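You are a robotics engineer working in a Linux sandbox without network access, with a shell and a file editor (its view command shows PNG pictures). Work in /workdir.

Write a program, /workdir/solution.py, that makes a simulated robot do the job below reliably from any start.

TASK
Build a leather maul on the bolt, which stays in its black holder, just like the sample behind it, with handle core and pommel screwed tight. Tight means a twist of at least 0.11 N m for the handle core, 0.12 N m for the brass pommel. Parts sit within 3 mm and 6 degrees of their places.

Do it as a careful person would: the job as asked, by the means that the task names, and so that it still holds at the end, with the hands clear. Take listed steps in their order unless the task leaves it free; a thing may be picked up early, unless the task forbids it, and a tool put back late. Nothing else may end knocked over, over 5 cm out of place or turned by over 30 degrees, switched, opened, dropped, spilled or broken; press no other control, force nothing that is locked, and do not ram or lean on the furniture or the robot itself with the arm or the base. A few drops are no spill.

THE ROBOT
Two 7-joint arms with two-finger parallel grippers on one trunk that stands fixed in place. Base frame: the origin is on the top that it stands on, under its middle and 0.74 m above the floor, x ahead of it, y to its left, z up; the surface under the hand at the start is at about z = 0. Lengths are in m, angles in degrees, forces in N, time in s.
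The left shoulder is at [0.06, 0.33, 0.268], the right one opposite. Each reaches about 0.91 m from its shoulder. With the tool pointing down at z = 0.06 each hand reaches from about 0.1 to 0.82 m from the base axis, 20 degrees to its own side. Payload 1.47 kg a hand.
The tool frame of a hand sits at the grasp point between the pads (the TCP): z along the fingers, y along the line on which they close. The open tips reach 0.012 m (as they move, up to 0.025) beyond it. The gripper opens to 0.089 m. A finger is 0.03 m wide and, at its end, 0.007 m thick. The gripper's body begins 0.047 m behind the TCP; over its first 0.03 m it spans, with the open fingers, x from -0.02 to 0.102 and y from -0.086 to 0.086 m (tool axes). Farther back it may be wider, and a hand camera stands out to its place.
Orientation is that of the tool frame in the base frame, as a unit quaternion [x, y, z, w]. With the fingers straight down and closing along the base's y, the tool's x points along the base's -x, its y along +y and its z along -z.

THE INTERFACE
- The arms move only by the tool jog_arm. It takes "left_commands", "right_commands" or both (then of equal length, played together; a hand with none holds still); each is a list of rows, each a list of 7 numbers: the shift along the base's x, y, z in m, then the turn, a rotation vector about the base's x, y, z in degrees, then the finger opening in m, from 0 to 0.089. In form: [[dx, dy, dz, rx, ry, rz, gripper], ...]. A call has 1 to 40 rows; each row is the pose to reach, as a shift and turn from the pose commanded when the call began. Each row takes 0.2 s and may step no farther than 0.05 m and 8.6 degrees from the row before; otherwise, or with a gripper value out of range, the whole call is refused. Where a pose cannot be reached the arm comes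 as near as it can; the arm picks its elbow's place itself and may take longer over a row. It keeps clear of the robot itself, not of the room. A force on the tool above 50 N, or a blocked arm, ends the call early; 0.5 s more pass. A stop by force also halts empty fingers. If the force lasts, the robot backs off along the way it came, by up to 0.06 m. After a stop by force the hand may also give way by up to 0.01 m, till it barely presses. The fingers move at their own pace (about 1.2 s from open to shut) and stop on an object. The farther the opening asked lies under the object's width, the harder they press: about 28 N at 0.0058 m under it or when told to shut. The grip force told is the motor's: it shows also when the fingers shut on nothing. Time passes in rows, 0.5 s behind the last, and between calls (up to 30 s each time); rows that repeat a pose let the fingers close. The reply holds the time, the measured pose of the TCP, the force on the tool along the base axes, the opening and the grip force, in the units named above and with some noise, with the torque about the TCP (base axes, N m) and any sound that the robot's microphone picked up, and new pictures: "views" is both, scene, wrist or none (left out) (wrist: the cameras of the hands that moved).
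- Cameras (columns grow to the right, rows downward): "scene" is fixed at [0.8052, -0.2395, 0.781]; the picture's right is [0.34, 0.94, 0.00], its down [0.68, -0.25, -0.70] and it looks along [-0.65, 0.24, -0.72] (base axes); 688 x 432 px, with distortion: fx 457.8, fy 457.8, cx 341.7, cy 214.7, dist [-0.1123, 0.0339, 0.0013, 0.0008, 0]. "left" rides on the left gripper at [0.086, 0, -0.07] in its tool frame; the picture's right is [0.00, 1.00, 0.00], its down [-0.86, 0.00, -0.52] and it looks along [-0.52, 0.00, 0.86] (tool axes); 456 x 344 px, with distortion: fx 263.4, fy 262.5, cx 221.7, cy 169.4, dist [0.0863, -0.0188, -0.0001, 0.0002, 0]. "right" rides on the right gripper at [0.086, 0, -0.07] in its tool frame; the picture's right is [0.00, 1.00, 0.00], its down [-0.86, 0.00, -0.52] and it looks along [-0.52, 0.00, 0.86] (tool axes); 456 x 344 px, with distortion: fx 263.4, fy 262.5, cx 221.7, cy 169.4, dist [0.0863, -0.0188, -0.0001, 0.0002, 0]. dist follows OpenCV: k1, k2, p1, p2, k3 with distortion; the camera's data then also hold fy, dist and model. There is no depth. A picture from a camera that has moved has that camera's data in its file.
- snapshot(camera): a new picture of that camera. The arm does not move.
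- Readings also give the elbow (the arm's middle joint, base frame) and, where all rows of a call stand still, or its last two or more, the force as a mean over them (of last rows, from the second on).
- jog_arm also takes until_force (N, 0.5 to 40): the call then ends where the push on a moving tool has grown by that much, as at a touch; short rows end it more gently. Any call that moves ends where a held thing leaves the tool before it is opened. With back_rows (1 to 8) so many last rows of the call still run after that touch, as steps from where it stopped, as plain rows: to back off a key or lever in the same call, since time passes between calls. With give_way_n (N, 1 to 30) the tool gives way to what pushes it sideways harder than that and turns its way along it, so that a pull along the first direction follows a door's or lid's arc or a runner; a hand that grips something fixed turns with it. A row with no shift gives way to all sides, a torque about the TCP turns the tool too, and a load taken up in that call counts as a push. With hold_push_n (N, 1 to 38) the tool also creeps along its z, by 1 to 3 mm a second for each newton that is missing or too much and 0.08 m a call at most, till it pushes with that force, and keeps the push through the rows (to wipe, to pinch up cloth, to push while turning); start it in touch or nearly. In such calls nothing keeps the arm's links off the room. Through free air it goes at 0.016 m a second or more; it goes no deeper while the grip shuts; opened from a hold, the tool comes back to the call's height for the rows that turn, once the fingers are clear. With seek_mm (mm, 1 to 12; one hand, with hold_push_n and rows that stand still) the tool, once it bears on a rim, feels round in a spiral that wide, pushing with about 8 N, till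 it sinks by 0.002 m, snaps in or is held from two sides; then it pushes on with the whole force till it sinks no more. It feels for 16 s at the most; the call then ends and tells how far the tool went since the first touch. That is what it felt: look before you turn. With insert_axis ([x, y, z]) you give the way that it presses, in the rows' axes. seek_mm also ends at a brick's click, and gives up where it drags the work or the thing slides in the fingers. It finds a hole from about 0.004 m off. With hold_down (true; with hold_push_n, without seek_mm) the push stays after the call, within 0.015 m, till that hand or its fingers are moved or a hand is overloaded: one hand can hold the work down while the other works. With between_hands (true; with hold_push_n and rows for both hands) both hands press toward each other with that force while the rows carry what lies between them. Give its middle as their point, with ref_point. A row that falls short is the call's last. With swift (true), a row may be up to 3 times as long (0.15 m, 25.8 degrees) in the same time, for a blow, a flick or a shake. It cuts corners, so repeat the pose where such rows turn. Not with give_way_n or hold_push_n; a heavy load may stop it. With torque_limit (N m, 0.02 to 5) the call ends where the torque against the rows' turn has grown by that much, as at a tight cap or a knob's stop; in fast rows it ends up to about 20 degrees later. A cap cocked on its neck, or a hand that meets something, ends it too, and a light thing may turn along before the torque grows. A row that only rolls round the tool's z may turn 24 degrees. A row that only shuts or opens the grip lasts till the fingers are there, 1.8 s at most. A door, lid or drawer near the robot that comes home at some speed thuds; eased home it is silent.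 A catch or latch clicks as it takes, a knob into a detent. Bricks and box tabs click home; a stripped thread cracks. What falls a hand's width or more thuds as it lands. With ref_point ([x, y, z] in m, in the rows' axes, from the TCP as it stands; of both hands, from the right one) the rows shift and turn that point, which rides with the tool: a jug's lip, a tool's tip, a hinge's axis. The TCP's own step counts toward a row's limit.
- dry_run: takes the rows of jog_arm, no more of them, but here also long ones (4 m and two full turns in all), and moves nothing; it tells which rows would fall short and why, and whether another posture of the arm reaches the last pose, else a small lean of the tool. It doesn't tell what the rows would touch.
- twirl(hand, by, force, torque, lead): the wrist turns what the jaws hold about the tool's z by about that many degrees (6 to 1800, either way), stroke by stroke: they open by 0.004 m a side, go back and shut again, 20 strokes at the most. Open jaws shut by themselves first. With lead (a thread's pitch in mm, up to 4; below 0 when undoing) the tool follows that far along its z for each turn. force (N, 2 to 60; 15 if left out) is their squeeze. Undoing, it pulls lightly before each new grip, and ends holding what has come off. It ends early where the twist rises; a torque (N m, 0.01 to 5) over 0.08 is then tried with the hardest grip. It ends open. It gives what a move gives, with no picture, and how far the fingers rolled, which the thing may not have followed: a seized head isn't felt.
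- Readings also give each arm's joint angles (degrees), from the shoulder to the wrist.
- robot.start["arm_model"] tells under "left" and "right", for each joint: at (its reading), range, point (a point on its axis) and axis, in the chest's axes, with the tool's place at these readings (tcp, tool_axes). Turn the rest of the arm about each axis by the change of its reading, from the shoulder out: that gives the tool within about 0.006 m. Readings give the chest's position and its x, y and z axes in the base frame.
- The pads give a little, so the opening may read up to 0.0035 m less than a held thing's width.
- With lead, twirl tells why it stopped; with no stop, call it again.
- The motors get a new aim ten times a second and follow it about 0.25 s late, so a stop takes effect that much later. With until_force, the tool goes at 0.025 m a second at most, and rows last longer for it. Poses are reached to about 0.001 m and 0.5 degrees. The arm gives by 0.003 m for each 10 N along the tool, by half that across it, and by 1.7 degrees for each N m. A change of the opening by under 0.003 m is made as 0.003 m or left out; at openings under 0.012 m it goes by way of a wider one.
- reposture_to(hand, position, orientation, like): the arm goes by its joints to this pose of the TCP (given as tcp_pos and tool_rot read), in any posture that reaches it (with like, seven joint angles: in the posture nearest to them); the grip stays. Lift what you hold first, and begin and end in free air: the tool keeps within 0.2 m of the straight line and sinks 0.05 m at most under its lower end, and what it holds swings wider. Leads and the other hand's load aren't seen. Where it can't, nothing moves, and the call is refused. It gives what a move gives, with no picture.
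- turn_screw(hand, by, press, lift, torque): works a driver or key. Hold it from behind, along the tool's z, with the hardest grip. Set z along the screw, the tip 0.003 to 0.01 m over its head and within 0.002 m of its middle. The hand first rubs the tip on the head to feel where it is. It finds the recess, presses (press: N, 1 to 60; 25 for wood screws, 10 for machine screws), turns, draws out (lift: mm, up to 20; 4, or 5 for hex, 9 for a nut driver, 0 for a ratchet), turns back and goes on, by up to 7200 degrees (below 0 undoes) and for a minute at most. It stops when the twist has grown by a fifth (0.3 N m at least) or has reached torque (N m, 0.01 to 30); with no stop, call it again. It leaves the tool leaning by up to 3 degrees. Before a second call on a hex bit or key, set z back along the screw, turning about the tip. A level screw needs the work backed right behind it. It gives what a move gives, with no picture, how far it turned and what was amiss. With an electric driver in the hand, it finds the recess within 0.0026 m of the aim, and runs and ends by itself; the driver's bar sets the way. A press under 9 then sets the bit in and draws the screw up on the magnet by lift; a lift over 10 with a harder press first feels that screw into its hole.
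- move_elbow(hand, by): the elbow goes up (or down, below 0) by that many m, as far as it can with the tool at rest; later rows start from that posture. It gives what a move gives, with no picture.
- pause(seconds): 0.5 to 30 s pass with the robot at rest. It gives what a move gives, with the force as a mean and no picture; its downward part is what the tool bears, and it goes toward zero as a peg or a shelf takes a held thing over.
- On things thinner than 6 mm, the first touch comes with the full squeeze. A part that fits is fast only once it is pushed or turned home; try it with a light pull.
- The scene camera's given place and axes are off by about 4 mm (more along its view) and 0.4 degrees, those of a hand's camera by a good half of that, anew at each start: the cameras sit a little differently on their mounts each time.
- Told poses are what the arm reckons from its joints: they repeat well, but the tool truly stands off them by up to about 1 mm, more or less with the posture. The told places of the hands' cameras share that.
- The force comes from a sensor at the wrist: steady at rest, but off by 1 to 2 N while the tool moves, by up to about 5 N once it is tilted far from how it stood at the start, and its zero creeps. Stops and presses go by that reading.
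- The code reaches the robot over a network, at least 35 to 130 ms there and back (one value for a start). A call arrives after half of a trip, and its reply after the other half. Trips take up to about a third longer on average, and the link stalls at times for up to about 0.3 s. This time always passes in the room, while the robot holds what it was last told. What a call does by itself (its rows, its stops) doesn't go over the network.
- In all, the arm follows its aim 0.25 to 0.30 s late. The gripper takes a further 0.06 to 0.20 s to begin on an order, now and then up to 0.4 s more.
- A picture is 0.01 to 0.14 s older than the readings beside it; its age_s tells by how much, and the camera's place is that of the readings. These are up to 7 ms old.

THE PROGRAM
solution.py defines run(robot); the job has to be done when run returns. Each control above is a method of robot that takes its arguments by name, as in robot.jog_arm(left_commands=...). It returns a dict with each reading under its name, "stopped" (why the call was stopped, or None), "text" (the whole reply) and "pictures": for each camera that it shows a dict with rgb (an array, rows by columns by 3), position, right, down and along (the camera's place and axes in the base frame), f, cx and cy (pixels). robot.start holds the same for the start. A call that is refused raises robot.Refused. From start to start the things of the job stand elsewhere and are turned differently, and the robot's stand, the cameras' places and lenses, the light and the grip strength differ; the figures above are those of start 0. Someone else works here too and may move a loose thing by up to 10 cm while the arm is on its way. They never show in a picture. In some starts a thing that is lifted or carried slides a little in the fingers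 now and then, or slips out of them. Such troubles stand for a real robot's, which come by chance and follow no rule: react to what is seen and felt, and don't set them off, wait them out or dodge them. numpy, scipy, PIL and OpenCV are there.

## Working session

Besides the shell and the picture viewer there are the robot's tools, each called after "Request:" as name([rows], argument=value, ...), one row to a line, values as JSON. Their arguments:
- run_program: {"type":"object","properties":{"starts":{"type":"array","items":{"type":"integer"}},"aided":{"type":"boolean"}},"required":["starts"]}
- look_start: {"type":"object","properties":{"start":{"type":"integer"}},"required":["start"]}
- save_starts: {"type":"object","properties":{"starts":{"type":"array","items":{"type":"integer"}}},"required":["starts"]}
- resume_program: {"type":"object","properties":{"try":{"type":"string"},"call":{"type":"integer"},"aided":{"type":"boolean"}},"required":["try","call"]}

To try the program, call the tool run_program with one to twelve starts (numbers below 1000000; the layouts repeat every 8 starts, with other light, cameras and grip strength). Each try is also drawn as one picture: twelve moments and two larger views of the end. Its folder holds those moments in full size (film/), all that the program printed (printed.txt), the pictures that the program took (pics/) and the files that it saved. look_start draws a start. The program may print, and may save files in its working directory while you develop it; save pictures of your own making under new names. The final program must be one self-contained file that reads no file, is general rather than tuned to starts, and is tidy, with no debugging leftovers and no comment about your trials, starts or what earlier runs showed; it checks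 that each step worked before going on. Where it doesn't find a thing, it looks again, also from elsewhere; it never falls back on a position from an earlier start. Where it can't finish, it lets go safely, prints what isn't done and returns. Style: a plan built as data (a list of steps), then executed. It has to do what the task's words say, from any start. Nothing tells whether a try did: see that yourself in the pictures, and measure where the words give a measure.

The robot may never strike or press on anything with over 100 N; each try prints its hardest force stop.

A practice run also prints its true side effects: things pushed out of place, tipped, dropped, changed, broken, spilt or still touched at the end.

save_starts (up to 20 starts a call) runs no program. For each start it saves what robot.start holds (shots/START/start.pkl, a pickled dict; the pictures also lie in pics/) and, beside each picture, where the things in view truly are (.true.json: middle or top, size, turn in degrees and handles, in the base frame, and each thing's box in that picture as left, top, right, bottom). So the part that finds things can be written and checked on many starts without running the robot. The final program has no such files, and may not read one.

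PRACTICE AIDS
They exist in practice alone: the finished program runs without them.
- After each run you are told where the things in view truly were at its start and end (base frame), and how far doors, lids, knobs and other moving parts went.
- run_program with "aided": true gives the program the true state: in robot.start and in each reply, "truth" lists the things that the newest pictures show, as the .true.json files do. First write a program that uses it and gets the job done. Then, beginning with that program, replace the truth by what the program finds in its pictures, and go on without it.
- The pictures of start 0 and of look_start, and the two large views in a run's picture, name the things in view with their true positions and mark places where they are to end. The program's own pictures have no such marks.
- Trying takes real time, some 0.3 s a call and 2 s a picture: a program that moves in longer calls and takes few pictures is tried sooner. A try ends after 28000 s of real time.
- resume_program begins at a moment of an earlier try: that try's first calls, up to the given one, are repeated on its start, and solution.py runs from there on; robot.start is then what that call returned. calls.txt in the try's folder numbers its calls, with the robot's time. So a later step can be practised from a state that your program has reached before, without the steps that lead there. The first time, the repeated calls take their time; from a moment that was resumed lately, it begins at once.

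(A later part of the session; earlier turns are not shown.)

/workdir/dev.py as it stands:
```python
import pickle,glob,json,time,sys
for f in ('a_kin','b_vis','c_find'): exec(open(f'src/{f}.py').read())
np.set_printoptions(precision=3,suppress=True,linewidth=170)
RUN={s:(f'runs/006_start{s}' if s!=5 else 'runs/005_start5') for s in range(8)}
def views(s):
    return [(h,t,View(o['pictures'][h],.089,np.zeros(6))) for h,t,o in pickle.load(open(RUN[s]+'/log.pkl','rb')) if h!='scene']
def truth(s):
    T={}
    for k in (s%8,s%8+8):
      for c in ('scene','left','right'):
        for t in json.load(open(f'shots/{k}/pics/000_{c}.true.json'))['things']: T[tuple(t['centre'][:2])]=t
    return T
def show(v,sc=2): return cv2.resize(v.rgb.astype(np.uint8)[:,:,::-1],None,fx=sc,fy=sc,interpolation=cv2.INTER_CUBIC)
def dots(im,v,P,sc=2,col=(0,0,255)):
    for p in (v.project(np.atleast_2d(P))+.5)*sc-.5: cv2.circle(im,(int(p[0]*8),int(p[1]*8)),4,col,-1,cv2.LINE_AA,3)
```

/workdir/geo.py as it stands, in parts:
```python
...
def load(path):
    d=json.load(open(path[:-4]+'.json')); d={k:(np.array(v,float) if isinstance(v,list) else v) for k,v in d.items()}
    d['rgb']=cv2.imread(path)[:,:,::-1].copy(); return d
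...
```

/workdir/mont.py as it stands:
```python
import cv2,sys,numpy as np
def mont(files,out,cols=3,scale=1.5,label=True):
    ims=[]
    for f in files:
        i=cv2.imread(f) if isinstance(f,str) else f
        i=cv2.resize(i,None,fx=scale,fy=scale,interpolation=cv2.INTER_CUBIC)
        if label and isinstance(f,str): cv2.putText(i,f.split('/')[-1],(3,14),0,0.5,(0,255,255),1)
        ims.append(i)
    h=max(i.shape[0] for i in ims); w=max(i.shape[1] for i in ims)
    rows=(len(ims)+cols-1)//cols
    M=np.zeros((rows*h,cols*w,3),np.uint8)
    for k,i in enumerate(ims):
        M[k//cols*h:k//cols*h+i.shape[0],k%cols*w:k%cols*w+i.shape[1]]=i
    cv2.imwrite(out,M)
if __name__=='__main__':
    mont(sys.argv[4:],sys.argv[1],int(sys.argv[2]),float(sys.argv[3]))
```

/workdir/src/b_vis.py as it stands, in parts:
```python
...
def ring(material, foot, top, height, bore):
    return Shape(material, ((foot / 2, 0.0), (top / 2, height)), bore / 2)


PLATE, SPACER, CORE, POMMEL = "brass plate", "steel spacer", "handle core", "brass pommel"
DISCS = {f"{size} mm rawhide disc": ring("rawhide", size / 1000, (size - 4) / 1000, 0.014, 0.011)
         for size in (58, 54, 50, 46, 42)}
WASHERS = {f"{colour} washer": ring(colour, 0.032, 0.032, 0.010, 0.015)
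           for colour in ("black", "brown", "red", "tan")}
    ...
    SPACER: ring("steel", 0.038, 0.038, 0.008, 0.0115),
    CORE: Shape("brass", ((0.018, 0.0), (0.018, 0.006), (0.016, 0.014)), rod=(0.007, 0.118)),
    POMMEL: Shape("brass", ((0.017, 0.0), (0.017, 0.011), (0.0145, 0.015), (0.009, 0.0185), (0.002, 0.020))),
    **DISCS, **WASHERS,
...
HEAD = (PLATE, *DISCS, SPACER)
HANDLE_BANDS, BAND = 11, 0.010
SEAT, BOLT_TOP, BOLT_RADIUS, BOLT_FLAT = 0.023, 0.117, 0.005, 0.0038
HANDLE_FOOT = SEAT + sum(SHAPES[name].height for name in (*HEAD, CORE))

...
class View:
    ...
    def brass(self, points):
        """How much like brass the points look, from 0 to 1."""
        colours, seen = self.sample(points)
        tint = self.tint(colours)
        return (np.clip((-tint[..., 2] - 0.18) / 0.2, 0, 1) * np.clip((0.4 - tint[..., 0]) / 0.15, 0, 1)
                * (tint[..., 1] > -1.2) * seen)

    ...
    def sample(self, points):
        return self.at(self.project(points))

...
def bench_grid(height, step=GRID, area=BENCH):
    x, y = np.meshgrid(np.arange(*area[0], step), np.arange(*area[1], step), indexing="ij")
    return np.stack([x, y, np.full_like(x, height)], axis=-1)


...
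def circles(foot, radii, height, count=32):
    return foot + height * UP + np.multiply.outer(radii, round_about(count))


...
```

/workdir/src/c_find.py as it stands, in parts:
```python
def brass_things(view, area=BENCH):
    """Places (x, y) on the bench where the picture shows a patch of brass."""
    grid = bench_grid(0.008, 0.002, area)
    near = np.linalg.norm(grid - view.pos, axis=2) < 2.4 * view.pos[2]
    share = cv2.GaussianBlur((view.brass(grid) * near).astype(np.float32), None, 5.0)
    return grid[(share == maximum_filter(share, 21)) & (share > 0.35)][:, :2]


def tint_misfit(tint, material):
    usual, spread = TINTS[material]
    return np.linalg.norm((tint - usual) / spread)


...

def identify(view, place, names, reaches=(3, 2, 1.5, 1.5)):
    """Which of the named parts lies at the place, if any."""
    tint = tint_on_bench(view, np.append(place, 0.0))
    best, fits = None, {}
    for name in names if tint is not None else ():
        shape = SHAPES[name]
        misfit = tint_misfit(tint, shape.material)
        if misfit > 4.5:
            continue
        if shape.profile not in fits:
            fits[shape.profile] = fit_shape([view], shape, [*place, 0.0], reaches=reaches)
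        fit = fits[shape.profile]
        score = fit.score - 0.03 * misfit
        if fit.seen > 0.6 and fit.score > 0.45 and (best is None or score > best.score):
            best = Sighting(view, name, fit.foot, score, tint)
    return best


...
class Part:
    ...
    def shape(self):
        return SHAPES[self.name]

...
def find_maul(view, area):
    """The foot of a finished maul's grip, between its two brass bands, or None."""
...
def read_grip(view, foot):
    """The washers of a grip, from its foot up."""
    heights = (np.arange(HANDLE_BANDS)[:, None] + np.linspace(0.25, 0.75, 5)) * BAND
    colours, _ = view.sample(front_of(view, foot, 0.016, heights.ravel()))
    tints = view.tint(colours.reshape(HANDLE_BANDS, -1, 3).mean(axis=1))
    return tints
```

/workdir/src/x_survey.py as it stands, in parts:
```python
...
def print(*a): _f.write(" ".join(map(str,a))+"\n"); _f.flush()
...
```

View /workdir/tmp/m.png

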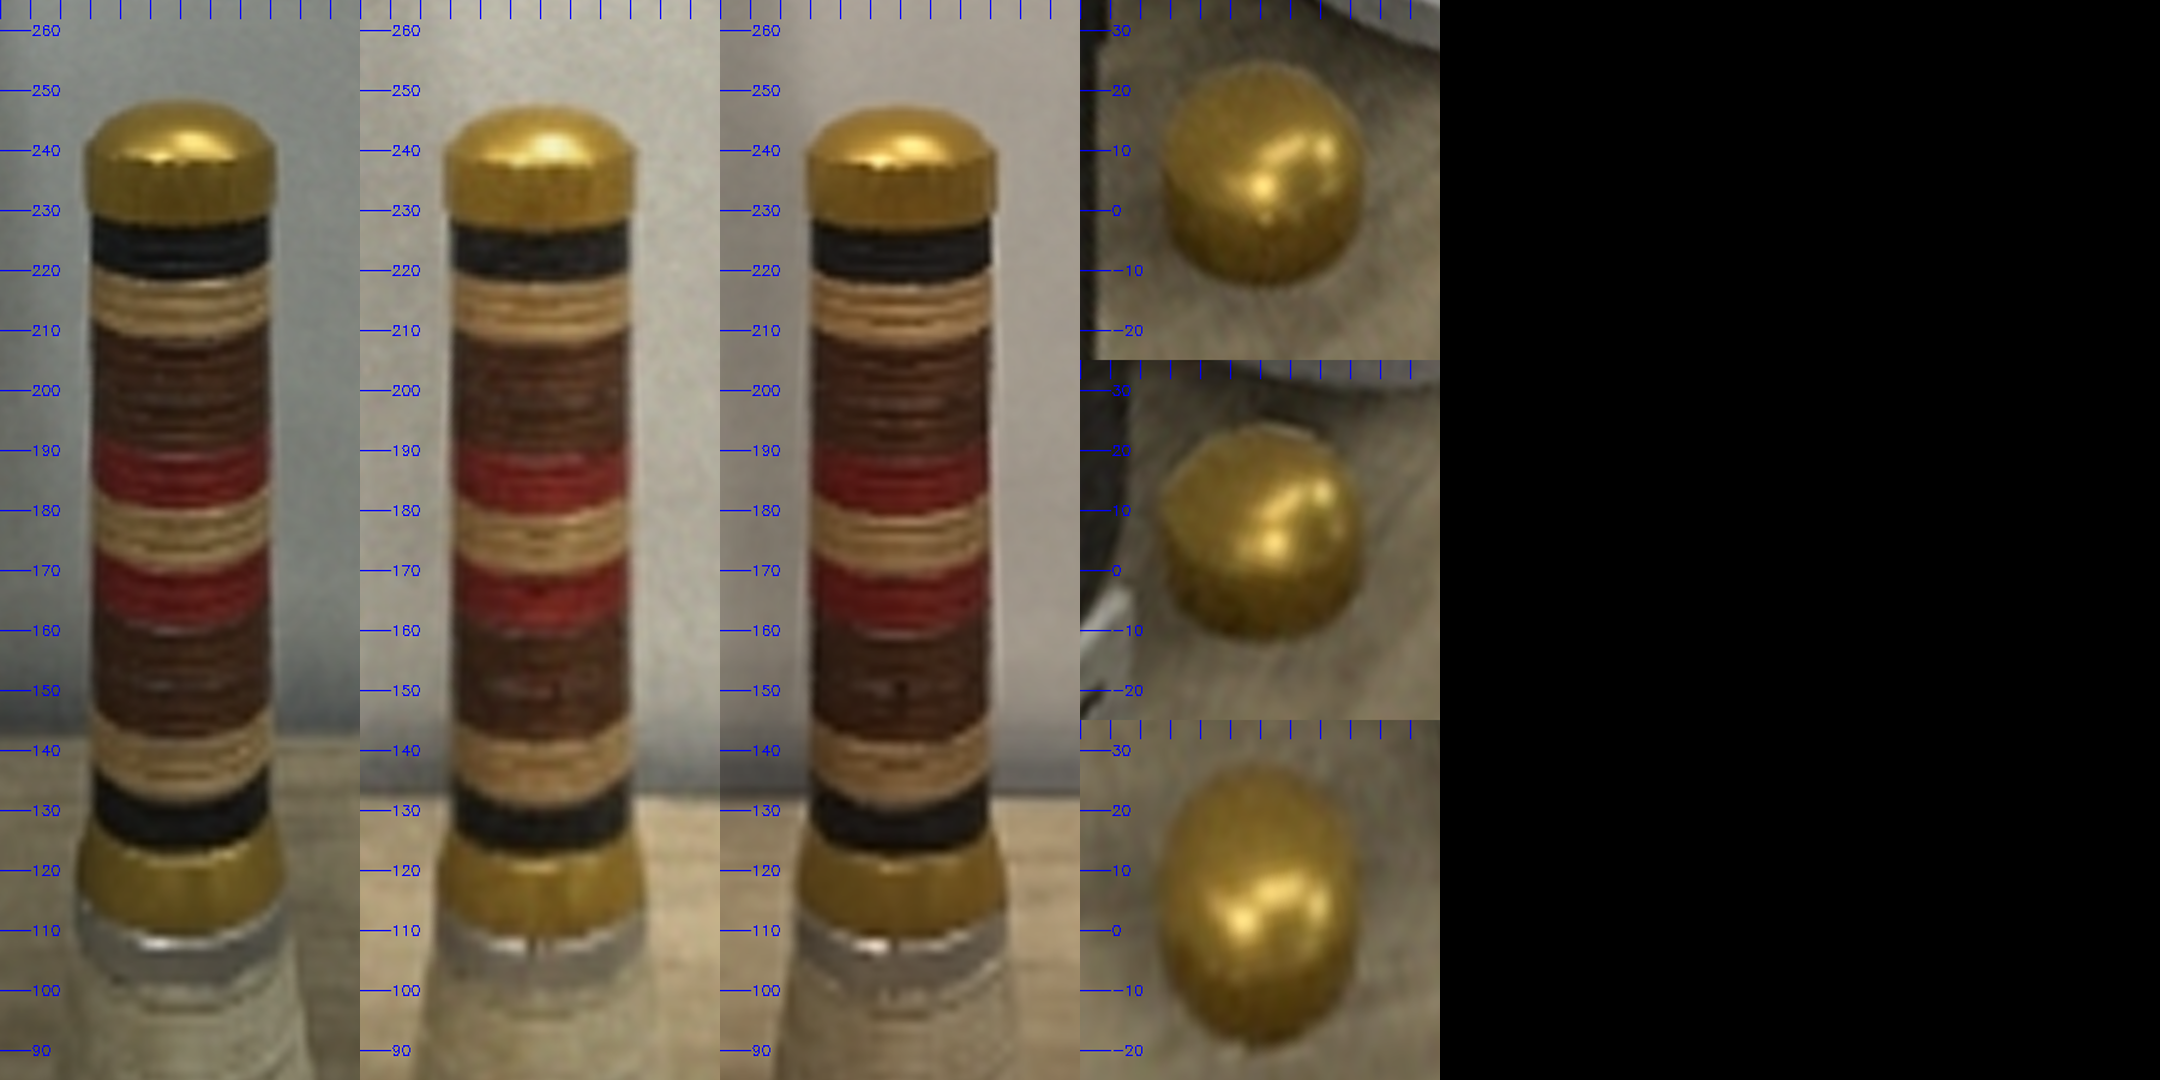

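```bash
cd /workdir; cat > t_sh3.py <<'E'
exec(open('dev.py').read())
from mont import mont
ims=[]
V,P=pickle.load(open(f'tmp/Q5.pkl','rb'))
def top(v,c,z,w=0.08,res=0.0004):
    g=bench_grid(z,res,((c[0]-w,c[0]+w),(c[1]-w,c[1]+w)))
    im=np.clip(v.sample(g)[0]*1.3,0,255).astype(np.uint8)[:,:,::-1].copy()
    for k in range(-7,8):
        p=int((w+k*.01)/res); cv2.line(im,(p,0),(p,8+8*(k%5==0)),(0,0,255)); cv2.line(im,(0,p),(8+8*(k%5==0),p),(0,0,255))
    cv2.circle(im,(int(w/res),int(w/res)),2,(0,255,0)); return im
for k in (2,3,8):
    for z in (0.0,0.006,0.025): ims.append(top(V[k][2],(0.056,0.13),z))
for k in (4,5,6): ims.append(top(V[k][2],(0.275,0),0.006))
mont(ims,'tmp/m.png',3,0.9)
E
python3 t_sh3.py
```

```text
(no output)
```

View /workdir/tmp/m.png

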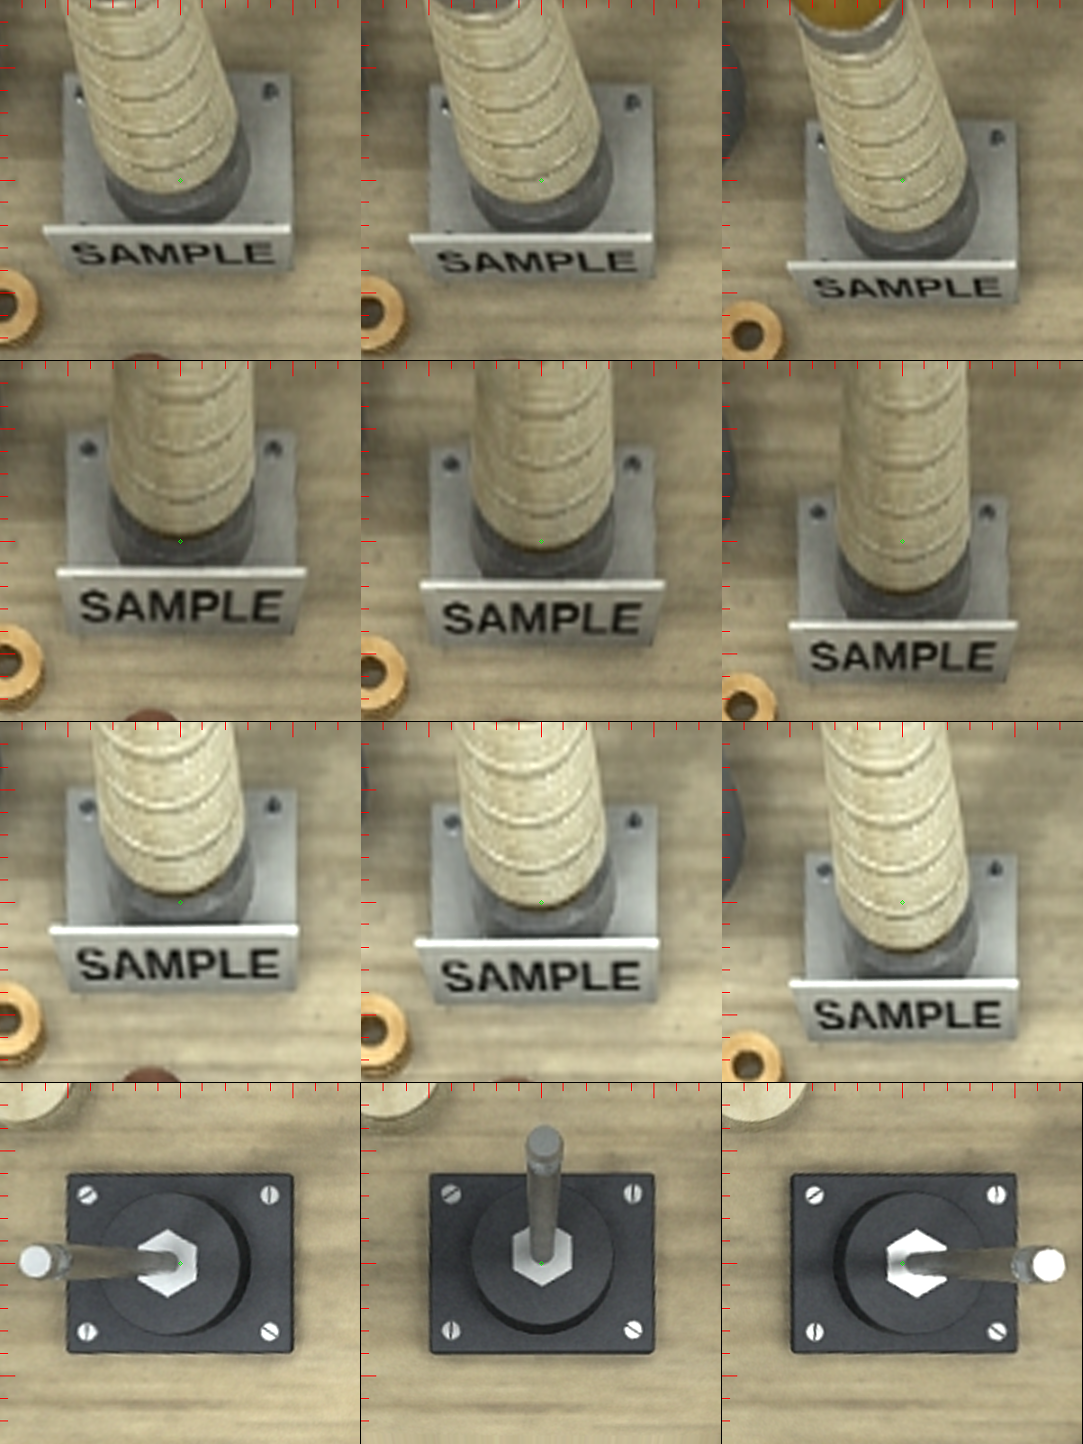

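```bash
cd /workdir; python3 - <<'E'
s=open('src/b_vis.py').read()
s=s.replace('ring(colour, 0.032, 0.032, 0.010, 0.015)','ring(colour, 0.032, 0.032, BAND, 0.015)')
s=s.replace('''PLATE, SPACER, CORE, POMMEL = "brass''','''BANDS, BAND = 11, 0.0095
PLATE, SPACER, CORE, POMMEL = "brass''')
s=s.replace('''HANDLE_BANDS, BAND = 11, 0.010
SEAT, BOLT_TOP, BOLT_RADIUS, BOLT_FLAT = 0.023, 0.117, 0.005, 0.0038
HANDLE_FOOT =''','''SEAT, BOLT_TOP, BOLT_RADIUS, BOLT_FLAT = 0.024, 0.1185, 0.005, 0.0038
CORE_TOP = 0.126
GRIP_FOOT =''')
s=s.replace('((0.018, 0.0), (0.018, 0.006), (0.016, 0.014)), rod=(0.007, 0.118))','((0.0188, 0.0), (0.016, 0.013)), rod=(0.007, 0.116))')
s=s.replace('((0.017, 0.0), (0.017, 0.011), (0.0145, 0.015), (0.009, 0.0185), (0.002, 0.020))','((0.017, 0.0), (0.017, 0.0115), (0.013, 0.016), (0.008, 0.0187), (0.002, 0.020))')
open('src/b_vis.py','w').write(s)
s=open('src/c_find.py').read()
s=s.replace('HANDLE_BANDS','BANDS').replace('HANDLE_FOOT','GRIP_FOOT')
s=s.replace('''def identify(view''','''def domed(view, foot):
    """Whether brass shows in the middle, as on the pommel, and not the core's steel rod."""
    return view.brass(circles(foot, [0.002, 0.004], 0.018)).mean() > 0.35


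def identify(view''')
s=s.replace('''        score = fit.score - 0.03 * misfit
''','''        if not shape.bore and domed(view, fit.foot) != (name == POMMEL):
            continue
        score = fit.score - 0.03 * misfit
''')
s=s.replace('''    return tints
''','''    return [min(WASHERS, key=lambda name: tint_misfit(tint * [1, 0.5, 1], WASHERS[name].material))
            for tint in tints], tints
''')
open('src/c_find.py','w').write(s)
E
cat > t_g.py <<'E'
exec(open('dev.py').read())
import collections
A=collections.defaultdict(list)
for s in range(8):
    V,P=pickle.load(open(f'tmp/Q{s}.pkl','rb'))
    for h,t,v in V:
        if t==3:
            t0=time.time();foot=find_maul(v,((-0.08,0.2),(-0.3,0.3))); n,ti=read_grip(v,foot); print(s,h,foot,''.join(x[:2]+' ' for x in n),'%.1f'%(time.time()-t0))
            for k,x in zip('black tan brown brown red tan red brown brown tan black'.split(),ti): A[k].append(x)
    out=collections.defaultdict(list)
    for h,t,v in V:
        for p in brass_things(v):
            x=identify(v,p,(CORE,POMMEL,PLATE),(6,4,3,2,1.5))
            if x: out[x.name].append('(%d,%d)%.2f'%(*x.foot[:2]*1000,x.score))
    if s in (1,5):
      for k in out: print('   ',k,*out[k])
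for k in A: print(k,np.mean(A[k],0),np.std(A[k],0),np.min(A[k],0),np.max(A[k],0))
E
python3 t_g.py
```

```text
0 right [0.001 0.13  0.121] br ta br br re ta re br br ta bl  0.4
0 left [-0.001  0.13   0.12 ] br ta br br re ta re br br ta bl  0.4
1 right [0.002 0.129 0.122] br ta br br re ta re br br ta bl  0.5
1 left [-0.002  0.129  0.121] br ta br br re ta re br br ta bl  0.3
    handle core (46,-145)0.78 (46,-145)0.72 (47,-147)0.73 (47,-145)0.58 (48,-146)0.66
    brass plate (146,-208)0.80 (146,-208)0.79 (147,-209)0.78 (147,-208)0.76 (147,-208)0.75 (147,-209)0.70 (147,-209)0.69
    brass pommel (97,206)0.62 (98,206)0.45 (97,206)0.51 (97,206)0.51 (97,206)0.60 (98,206)0.55 (97,206)0.53
2 right [-0.001  0.13   0.121] br ta br br re ta re br br ta bl  0.4
2 left [-0.003  0.131  0.121] br ta br br re ta re br br ta bl  0.3
3 right [0.005 0.13  0.122] br ta br br re ta re br br ta bl  0.3
3 left [-0.003  0.13   0.12 ] br ta br br re ta re br br ta bl  0.3
4 right [0.001 0.13  0.121] br ta br br re ta re br br ta bl  0.3
4 left [-0.004  0.131  0.12 ] br ta br br re ta re br br ta bl  0.3
5 right [0.055 0.13  0.123] br ta br br re ta re br br ta bl  0.3
5 left [0.054 0.131 0.122] bl ta br br re ta re br br ta bl  0.4
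    handle core (108,-85)0.72 (108,-85)0.74 (108,-85)0.71 (108,-85)0.75 (108,-85)0.70 (107,-85)0.76 (108,-83)0.73 (107,-84)0.75 (108,-83)0.72 (107,-83)0.78
    brass plate (308,-315)0.76 (308,-315)0.84 (308,-316)0.84 (-104,105)0.44 (-104,126)0.42 (307,-313)0.81
    brass pommel (167,339)0.45 (168,339)0.48 (167,339)0.60 (167,340)0.66 (167,340)0.64 (167,341)0.63
6 right [0.005 0.13  0.123] br ta br br re ta re br br ta bl  0.4
6 left [0.002 0.131 0.121] br ta br br re ta re br br ta bl  0.3
7 right [0.053 0.13  0.122] br ta br br re ta re br br ta bl  0.3
7 left [0.054 0.129 0.123] br ta br br re ta re br br ta bl  0.3
black [ 0.    -1.442  0.076] [0.049 0.176 0.077] [-0.097 -1.773 -0.056] [ 0.09  -1.048  0.196]
tan [ 0.151 -0.285 -0.237] [0.011 0.105 0.021] [ 0.129 -0.512 -0.296] [ 0.179 -0.123 -0.195]
brown [ 0.348 -1.185 -0.157] [0.024 0.097 0.037] [ 0.293 -1.466 -0.242] [ 0.4   -1.033 -0.081]
red [ 0.949 -1.377  0.037] [0.058 0.114 0.027] [ 0.791 -1.576 -0.016] [ 1.042 -1.184  0.09 ]
```

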